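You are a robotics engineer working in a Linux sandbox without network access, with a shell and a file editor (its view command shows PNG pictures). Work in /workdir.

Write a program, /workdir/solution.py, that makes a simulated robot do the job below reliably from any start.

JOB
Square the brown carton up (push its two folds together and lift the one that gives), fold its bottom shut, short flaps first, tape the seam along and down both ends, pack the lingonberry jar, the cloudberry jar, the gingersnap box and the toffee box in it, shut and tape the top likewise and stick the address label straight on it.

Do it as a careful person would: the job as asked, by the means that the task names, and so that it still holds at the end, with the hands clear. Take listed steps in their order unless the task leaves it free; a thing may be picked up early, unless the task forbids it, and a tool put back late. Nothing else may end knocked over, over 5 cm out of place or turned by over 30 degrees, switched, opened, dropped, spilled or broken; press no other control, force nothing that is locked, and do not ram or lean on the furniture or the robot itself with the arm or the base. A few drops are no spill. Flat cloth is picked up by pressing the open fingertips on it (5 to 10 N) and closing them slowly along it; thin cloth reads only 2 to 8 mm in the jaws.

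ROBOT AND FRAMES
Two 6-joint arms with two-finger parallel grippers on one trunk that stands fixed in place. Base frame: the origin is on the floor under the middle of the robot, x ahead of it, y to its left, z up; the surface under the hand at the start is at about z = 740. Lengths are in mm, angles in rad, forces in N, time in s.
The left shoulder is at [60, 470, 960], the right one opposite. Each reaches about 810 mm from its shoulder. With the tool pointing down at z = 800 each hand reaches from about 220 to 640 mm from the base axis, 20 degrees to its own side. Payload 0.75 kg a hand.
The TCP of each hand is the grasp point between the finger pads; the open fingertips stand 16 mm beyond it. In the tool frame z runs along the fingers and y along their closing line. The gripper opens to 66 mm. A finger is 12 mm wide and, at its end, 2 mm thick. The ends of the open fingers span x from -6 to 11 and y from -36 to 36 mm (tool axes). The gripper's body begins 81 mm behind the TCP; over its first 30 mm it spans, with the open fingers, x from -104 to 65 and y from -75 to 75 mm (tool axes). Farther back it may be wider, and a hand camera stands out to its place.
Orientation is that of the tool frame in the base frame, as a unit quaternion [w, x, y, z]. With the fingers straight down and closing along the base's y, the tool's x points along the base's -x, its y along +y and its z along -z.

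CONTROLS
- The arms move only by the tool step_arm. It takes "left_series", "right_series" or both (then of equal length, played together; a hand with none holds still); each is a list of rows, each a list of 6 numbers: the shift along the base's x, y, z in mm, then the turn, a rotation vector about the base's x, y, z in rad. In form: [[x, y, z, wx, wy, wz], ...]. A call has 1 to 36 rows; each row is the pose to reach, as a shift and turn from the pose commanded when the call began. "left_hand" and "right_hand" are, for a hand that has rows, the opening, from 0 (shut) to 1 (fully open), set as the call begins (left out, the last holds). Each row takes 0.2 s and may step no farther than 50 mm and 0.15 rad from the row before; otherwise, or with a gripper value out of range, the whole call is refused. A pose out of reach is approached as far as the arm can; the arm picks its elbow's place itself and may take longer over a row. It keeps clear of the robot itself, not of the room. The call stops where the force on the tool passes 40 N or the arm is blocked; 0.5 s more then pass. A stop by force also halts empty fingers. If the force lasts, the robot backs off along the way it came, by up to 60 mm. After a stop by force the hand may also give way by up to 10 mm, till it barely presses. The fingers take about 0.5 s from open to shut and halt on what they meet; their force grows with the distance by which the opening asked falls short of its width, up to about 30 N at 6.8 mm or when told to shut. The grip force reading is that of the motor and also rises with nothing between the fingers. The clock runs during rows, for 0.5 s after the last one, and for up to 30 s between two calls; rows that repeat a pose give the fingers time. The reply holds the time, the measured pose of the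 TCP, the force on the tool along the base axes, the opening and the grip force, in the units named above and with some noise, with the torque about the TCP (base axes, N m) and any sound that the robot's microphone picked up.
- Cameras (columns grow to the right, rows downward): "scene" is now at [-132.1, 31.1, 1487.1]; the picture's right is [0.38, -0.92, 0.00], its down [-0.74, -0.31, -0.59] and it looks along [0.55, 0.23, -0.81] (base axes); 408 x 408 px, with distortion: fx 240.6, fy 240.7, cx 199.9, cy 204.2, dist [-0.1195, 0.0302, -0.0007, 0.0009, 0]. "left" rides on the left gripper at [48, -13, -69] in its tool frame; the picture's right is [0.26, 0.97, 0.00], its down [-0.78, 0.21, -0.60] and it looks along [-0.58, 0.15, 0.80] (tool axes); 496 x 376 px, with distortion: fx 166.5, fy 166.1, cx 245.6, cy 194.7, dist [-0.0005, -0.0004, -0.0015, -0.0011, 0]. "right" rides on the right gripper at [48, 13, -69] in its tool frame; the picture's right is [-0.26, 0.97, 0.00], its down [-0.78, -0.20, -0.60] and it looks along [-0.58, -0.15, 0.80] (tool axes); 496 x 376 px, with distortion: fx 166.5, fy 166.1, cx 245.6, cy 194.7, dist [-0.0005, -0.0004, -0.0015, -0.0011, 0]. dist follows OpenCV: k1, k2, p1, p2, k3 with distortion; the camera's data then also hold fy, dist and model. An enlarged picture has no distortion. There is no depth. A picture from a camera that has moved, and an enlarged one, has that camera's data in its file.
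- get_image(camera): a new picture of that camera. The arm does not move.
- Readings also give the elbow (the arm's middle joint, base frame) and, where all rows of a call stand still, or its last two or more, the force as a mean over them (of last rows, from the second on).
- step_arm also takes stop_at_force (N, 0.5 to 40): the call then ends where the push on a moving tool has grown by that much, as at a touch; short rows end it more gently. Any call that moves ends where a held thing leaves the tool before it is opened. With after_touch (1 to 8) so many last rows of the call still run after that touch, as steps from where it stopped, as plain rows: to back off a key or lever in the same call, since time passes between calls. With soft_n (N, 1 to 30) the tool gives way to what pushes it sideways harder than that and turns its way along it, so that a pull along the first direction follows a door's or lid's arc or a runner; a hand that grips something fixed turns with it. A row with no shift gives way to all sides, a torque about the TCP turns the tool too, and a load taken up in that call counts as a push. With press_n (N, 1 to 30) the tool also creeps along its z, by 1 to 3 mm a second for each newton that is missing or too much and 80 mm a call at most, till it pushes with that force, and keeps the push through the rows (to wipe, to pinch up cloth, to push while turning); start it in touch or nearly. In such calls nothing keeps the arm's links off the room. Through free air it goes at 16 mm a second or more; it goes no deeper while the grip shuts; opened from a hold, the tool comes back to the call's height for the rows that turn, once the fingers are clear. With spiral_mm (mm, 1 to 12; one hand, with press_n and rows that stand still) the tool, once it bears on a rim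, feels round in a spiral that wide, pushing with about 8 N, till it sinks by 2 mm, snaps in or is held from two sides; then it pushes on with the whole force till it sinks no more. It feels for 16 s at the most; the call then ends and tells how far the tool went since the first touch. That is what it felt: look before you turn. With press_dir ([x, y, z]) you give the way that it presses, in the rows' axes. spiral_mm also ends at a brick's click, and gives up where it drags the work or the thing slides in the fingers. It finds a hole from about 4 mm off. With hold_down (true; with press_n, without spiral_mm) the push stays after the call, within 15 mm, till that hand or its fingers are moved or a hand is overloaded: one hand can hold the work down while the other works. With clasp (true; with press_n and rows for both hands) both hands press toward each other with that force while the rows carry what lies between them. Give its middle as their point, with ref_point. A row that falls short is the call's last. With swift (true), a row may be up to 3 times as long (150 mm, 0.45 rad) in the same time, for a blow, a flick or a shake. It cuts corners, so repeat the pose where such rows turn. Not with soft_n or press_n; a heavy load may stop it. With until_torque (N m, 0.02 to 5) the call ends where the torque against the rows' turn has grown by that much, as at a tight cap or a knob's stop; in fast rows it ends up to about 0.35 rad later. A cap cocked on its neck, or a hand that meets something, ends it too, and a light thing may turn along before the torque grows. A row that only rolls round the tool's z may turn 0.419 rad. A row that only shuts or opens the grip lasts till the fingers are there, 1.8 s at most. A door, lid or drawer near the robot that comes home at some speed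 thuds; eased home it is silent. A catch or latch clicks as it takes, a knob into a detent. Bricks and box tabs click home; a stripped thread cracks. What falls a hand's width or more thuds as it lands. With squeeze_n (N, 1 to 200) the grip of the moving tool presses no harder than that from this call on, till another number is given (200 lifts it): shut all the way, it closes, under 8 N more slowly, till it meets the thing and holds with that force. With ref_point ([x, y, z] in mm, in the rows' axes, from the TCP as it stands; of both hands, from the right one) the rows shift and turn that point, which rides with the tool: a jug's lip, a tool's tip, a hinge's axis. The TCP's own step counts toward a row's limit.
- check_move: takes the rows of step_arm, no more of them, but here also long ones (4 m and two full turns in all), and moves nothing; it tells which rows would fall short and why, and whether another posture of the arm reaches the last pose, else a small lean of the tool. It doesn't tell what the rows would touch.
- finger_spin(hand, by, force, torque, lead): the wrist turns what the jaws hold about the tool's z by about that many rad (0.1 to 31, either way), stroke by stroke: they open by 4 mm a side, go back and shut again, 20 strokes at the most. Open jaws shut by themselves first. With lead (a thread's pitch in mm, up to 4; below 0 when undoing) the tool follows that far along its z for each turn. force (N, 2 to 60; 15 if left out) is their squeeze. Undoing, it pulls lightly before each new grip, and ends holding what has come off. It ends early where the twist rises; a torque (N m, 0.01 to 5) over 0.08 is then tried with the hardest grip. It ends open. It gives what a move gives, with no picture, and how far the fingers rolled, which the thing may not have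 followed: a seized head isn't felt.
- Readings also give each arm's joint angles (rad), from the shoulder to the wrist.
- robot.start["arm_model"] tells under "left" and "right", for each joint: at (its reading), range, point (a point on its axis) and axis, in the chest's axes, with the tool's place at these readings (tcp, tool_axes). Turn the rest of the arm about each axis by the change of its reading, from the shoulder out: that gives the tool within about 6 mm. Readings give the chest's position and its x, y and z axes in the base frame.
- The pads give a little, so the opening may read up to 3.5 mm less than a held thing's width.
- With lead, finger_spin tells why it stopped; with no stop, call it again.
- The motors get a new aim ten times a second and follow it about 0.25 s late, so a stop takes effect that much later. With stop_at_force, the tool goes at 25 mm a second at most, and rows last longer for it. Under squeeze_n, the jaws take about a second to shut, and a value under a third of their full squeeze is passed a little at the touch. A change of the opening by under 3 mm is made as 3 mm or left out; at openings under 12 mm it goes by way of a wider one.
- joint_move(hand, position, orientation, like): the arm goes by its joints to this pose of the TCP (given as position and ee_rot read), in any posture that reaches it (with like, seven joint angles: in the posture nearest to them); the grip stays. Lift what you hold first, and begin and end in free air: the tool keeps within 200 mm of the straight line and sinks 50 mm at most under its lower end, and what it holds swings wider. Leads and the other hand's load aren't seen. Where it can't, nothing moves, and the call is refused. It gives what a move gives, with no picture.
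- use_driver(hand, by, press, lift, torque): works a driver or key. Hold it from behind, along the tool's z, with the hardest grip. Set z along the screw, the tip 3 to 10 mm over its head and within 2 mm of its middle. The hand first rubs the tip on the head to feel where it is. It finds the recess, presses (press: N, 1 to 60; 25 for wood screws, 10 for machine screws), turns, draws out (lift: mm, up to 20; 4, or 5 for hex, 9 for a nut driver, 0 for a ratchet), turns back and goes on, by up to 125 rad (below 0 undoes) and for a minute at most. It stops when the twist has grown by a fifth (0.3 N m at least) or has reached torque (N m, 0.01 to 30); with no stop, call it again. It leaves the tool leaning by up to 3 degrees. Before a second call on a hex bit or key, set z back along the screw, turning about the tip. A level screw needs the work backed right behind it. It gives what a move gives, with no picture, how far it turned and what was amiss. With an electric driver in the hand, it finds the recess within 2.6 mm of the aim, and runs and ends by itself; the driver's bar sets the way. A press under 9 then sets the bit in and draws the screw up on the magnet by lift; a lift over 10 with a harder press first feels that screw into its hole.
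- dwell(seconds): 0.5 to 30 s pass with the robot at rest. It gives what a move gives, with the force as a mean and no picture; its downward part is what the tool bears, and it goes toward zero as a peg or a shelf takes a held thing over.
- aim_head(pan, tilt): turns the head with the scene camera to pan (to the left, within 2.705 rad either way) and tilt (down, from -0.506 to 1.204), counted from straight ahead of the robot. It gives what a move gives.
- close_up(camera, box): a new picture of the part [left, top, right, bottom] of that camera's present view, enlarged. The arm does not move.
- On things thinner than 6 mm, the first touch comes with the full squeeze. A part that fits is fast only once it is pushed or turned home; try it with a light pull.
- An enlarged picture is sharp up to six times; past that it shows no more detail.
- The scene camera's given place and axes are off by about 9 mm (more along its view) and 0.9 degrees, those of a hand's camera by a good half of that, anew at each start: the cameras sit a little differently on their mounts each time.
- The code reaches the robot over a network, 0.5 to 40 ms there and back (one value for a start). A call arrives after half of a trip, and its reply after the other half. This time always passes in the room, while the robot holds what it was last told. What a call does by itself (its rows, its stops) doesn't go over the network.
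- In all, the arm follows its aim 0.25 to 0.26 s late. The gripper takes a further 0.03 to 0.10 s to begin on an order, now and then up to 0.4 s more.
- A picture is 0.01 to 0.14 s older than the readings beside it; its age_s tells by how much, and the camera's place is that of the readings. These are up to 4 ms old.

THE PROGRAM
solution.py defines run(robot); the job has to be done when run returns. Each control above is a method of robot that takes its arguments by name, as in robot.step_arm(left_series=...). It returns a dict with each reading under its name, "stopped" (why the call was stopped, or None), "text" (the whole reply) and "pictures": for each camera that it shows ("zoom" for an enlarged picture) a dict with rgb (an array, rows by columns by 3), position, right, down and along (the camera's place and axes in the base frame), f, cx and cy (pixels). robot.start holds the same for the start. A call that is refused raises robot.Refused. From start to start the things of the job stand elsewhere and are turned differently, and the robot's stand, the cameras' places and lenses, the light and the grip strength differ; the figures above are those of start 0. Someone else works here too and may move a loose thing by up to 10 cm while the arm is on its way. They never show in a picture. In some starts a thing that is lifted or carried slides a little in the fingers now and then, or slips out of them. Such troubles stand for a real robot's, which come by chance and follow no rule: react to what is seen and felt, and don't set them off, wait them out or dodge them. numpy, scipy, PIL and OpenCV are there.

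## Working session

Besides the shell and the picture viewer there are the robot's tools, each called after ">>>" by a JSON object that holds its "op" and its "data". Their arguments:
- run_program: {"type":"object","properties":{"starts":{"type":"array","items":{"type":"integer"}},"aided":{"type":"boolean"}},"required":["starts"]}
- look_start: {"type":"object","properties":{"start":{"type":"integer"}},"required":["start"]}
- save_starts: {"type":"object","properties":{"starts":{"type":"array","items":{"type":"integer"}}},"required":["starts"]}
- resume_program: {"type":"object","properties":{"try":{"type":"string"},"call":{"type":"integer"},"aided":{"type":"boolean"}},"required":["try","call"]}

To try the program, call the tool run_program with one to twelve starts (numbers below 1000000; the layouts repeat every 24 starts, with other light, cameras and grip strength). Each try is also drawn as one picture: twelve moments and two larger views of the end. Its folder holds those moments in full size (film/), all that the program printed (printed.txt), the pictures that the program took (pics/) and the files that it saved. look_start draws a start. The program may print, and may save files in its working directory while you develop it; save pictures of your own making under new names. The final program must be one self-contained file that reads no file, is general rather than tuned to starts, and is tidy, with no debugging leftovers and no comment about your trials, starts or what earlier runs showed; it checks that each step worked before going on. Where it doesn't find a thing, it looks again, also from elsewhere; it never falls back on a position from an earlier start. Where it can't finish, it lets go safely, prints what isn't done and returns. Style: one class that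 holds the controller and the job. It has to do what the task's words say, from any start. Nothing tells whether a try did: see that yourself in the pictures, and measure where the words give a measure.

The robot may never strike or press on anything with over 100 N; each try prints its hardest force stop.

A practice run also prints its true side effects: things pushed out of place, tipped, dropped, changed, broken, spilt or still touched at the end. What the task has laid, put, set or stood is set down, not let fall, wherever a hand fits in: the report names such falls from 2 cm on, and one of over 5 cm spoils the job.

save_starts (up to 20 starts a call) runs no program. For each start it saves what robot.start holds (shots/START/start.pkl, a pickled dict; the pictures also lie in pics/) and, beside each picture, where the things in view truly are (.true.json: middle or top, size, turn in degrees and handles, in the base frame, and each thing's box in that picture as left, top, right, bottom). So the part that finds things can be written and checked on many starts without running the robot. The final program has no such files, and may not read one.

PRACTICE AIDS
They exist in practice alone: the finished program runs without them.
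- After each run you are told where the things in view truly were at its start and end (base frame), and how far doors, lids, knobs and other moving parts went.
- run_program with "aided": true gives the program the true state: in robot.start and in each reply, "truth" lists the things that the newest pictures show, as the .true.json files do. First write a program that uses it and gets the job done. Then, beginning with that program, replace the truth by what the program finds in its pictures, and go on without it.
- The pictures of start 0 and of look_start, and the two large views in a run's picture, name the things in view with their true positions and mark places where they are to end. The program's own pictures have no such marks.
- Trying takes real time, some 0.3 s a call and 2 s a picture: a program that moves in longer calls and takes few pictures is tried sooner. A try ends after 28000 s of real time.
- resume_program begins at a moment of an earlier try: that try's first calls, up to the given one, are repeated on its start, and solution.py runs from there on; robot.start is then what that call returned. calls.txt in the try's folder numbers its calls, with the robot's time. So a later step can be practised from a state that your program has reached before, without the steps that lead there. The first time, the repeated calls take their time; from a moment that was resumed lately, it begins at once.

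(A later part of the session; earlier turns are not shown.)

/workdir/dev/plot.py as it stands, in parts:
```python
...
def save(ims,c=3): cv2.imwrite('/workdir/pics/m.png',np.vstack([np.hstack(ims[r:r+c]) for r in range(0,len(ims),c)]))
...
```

View /workdir/pics/m2.png

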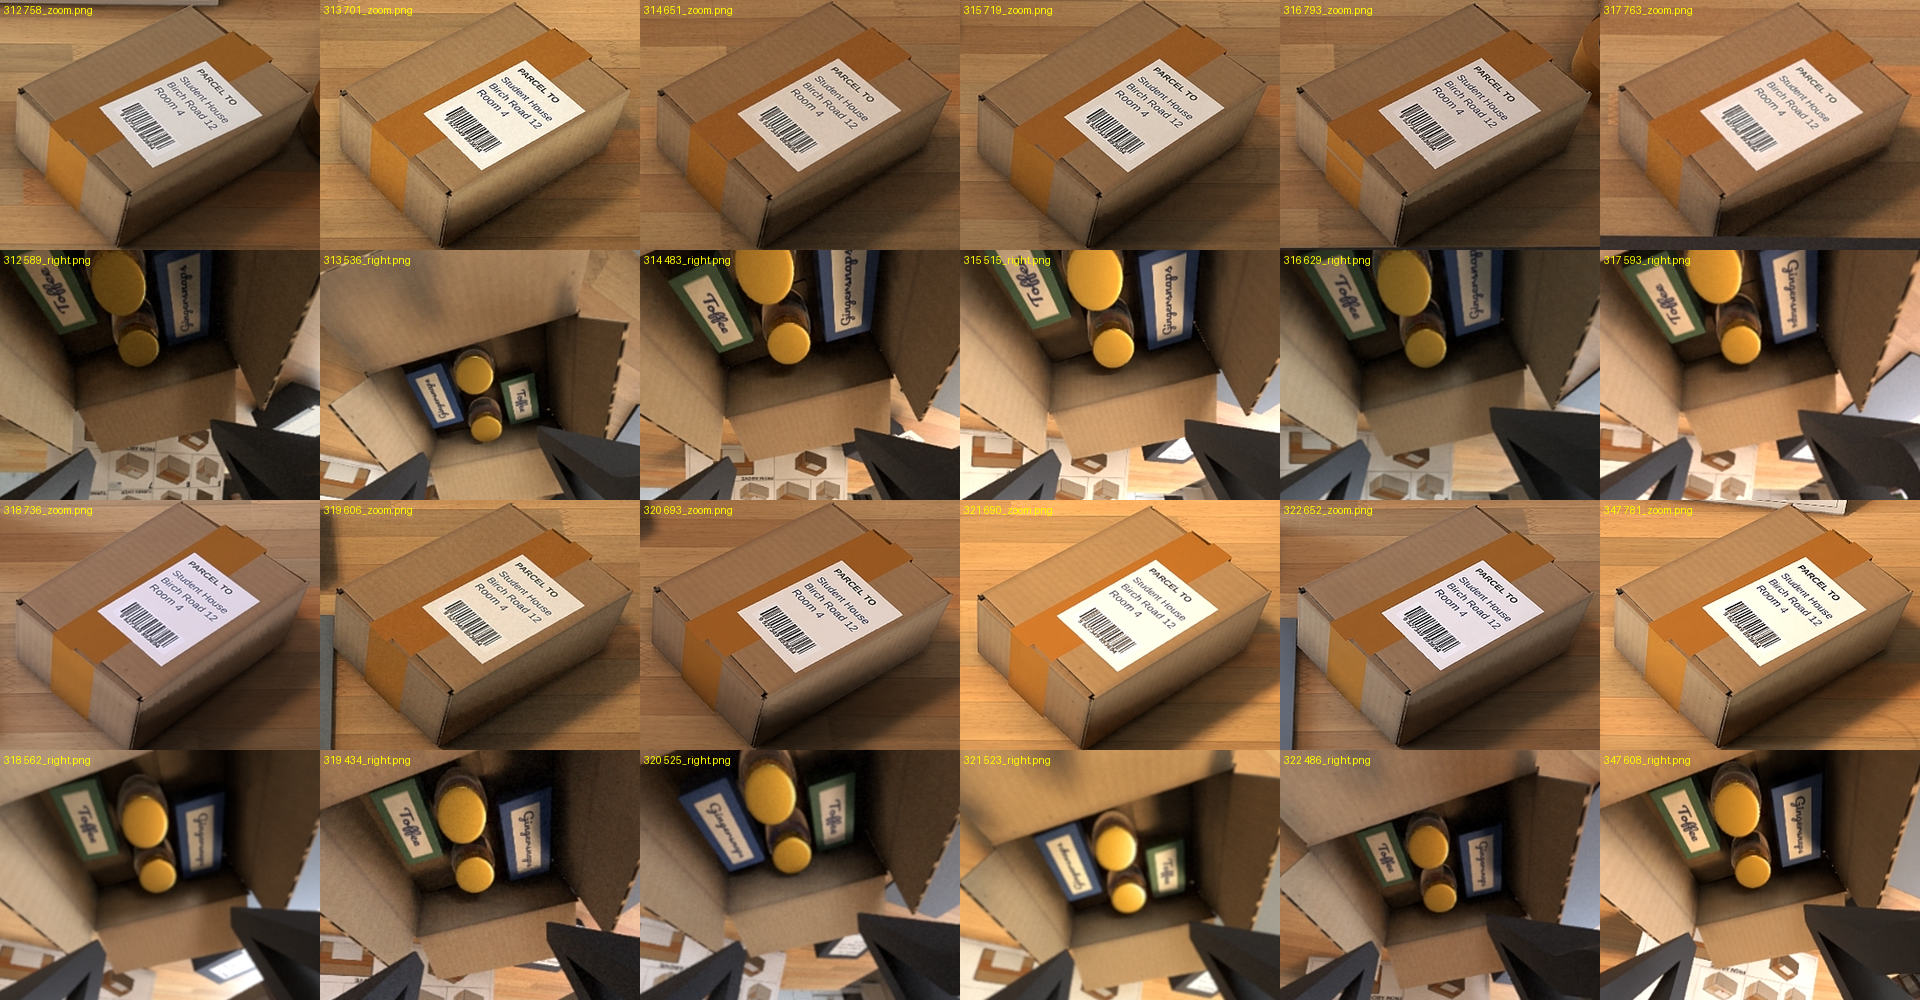

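View /workdir/pics/m.png

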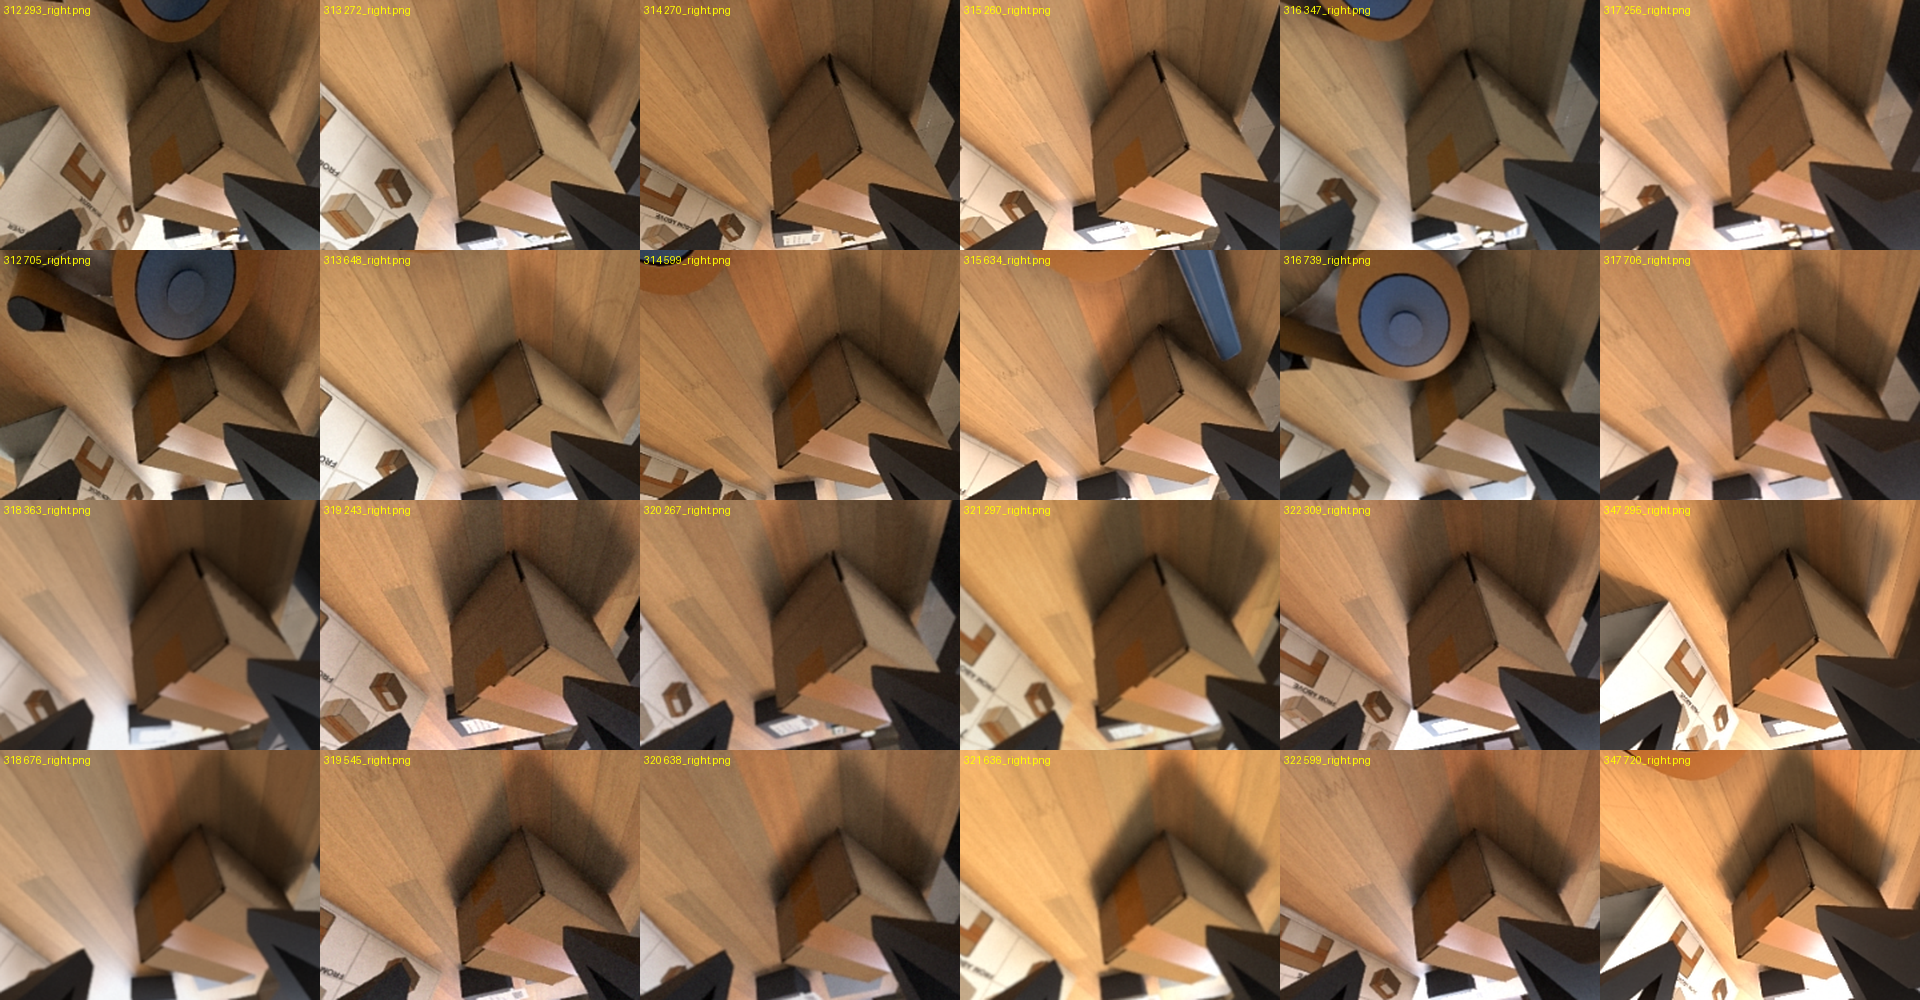

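```bash
cd /workdir; python3 - <<'EOF'
from PIL import Image,ImageEnhance
W=Image.new('RGB',(1200,500))
for i,f in enumerate(('295','382')):
    m=Image.open(f'runs/143_start347/pics/{f}_right.png').convert('RGB').crop((200,45,340,200)).resize((600,500),Image.LANCZOS)
    W.paste(ImageEnhance.Brightness(m).enhance(1.7),(600*i,0))
W.save('pics/m3.png')
EOF
```

```text
(no output)
```

View /workdir/pics/m3.png

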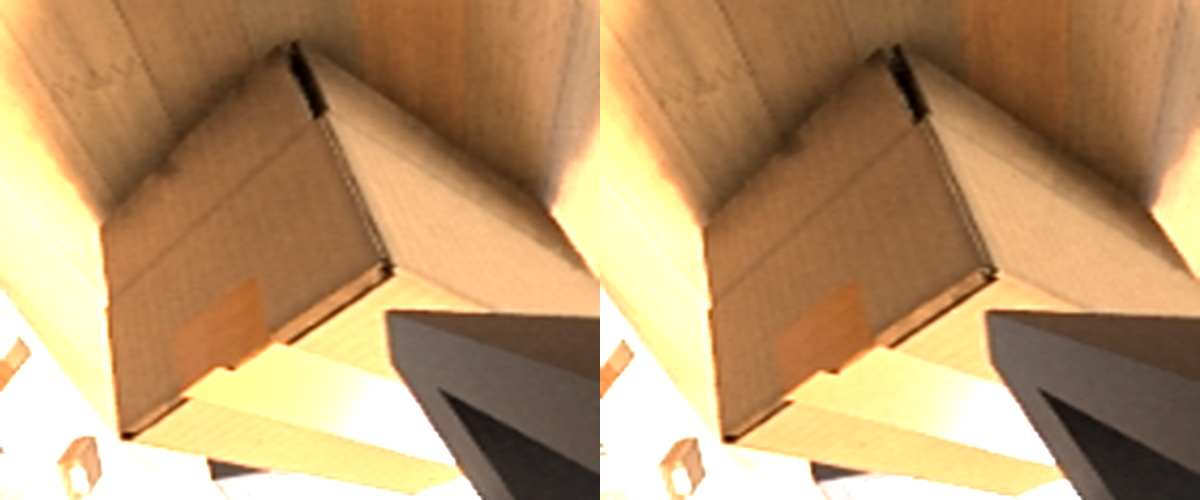

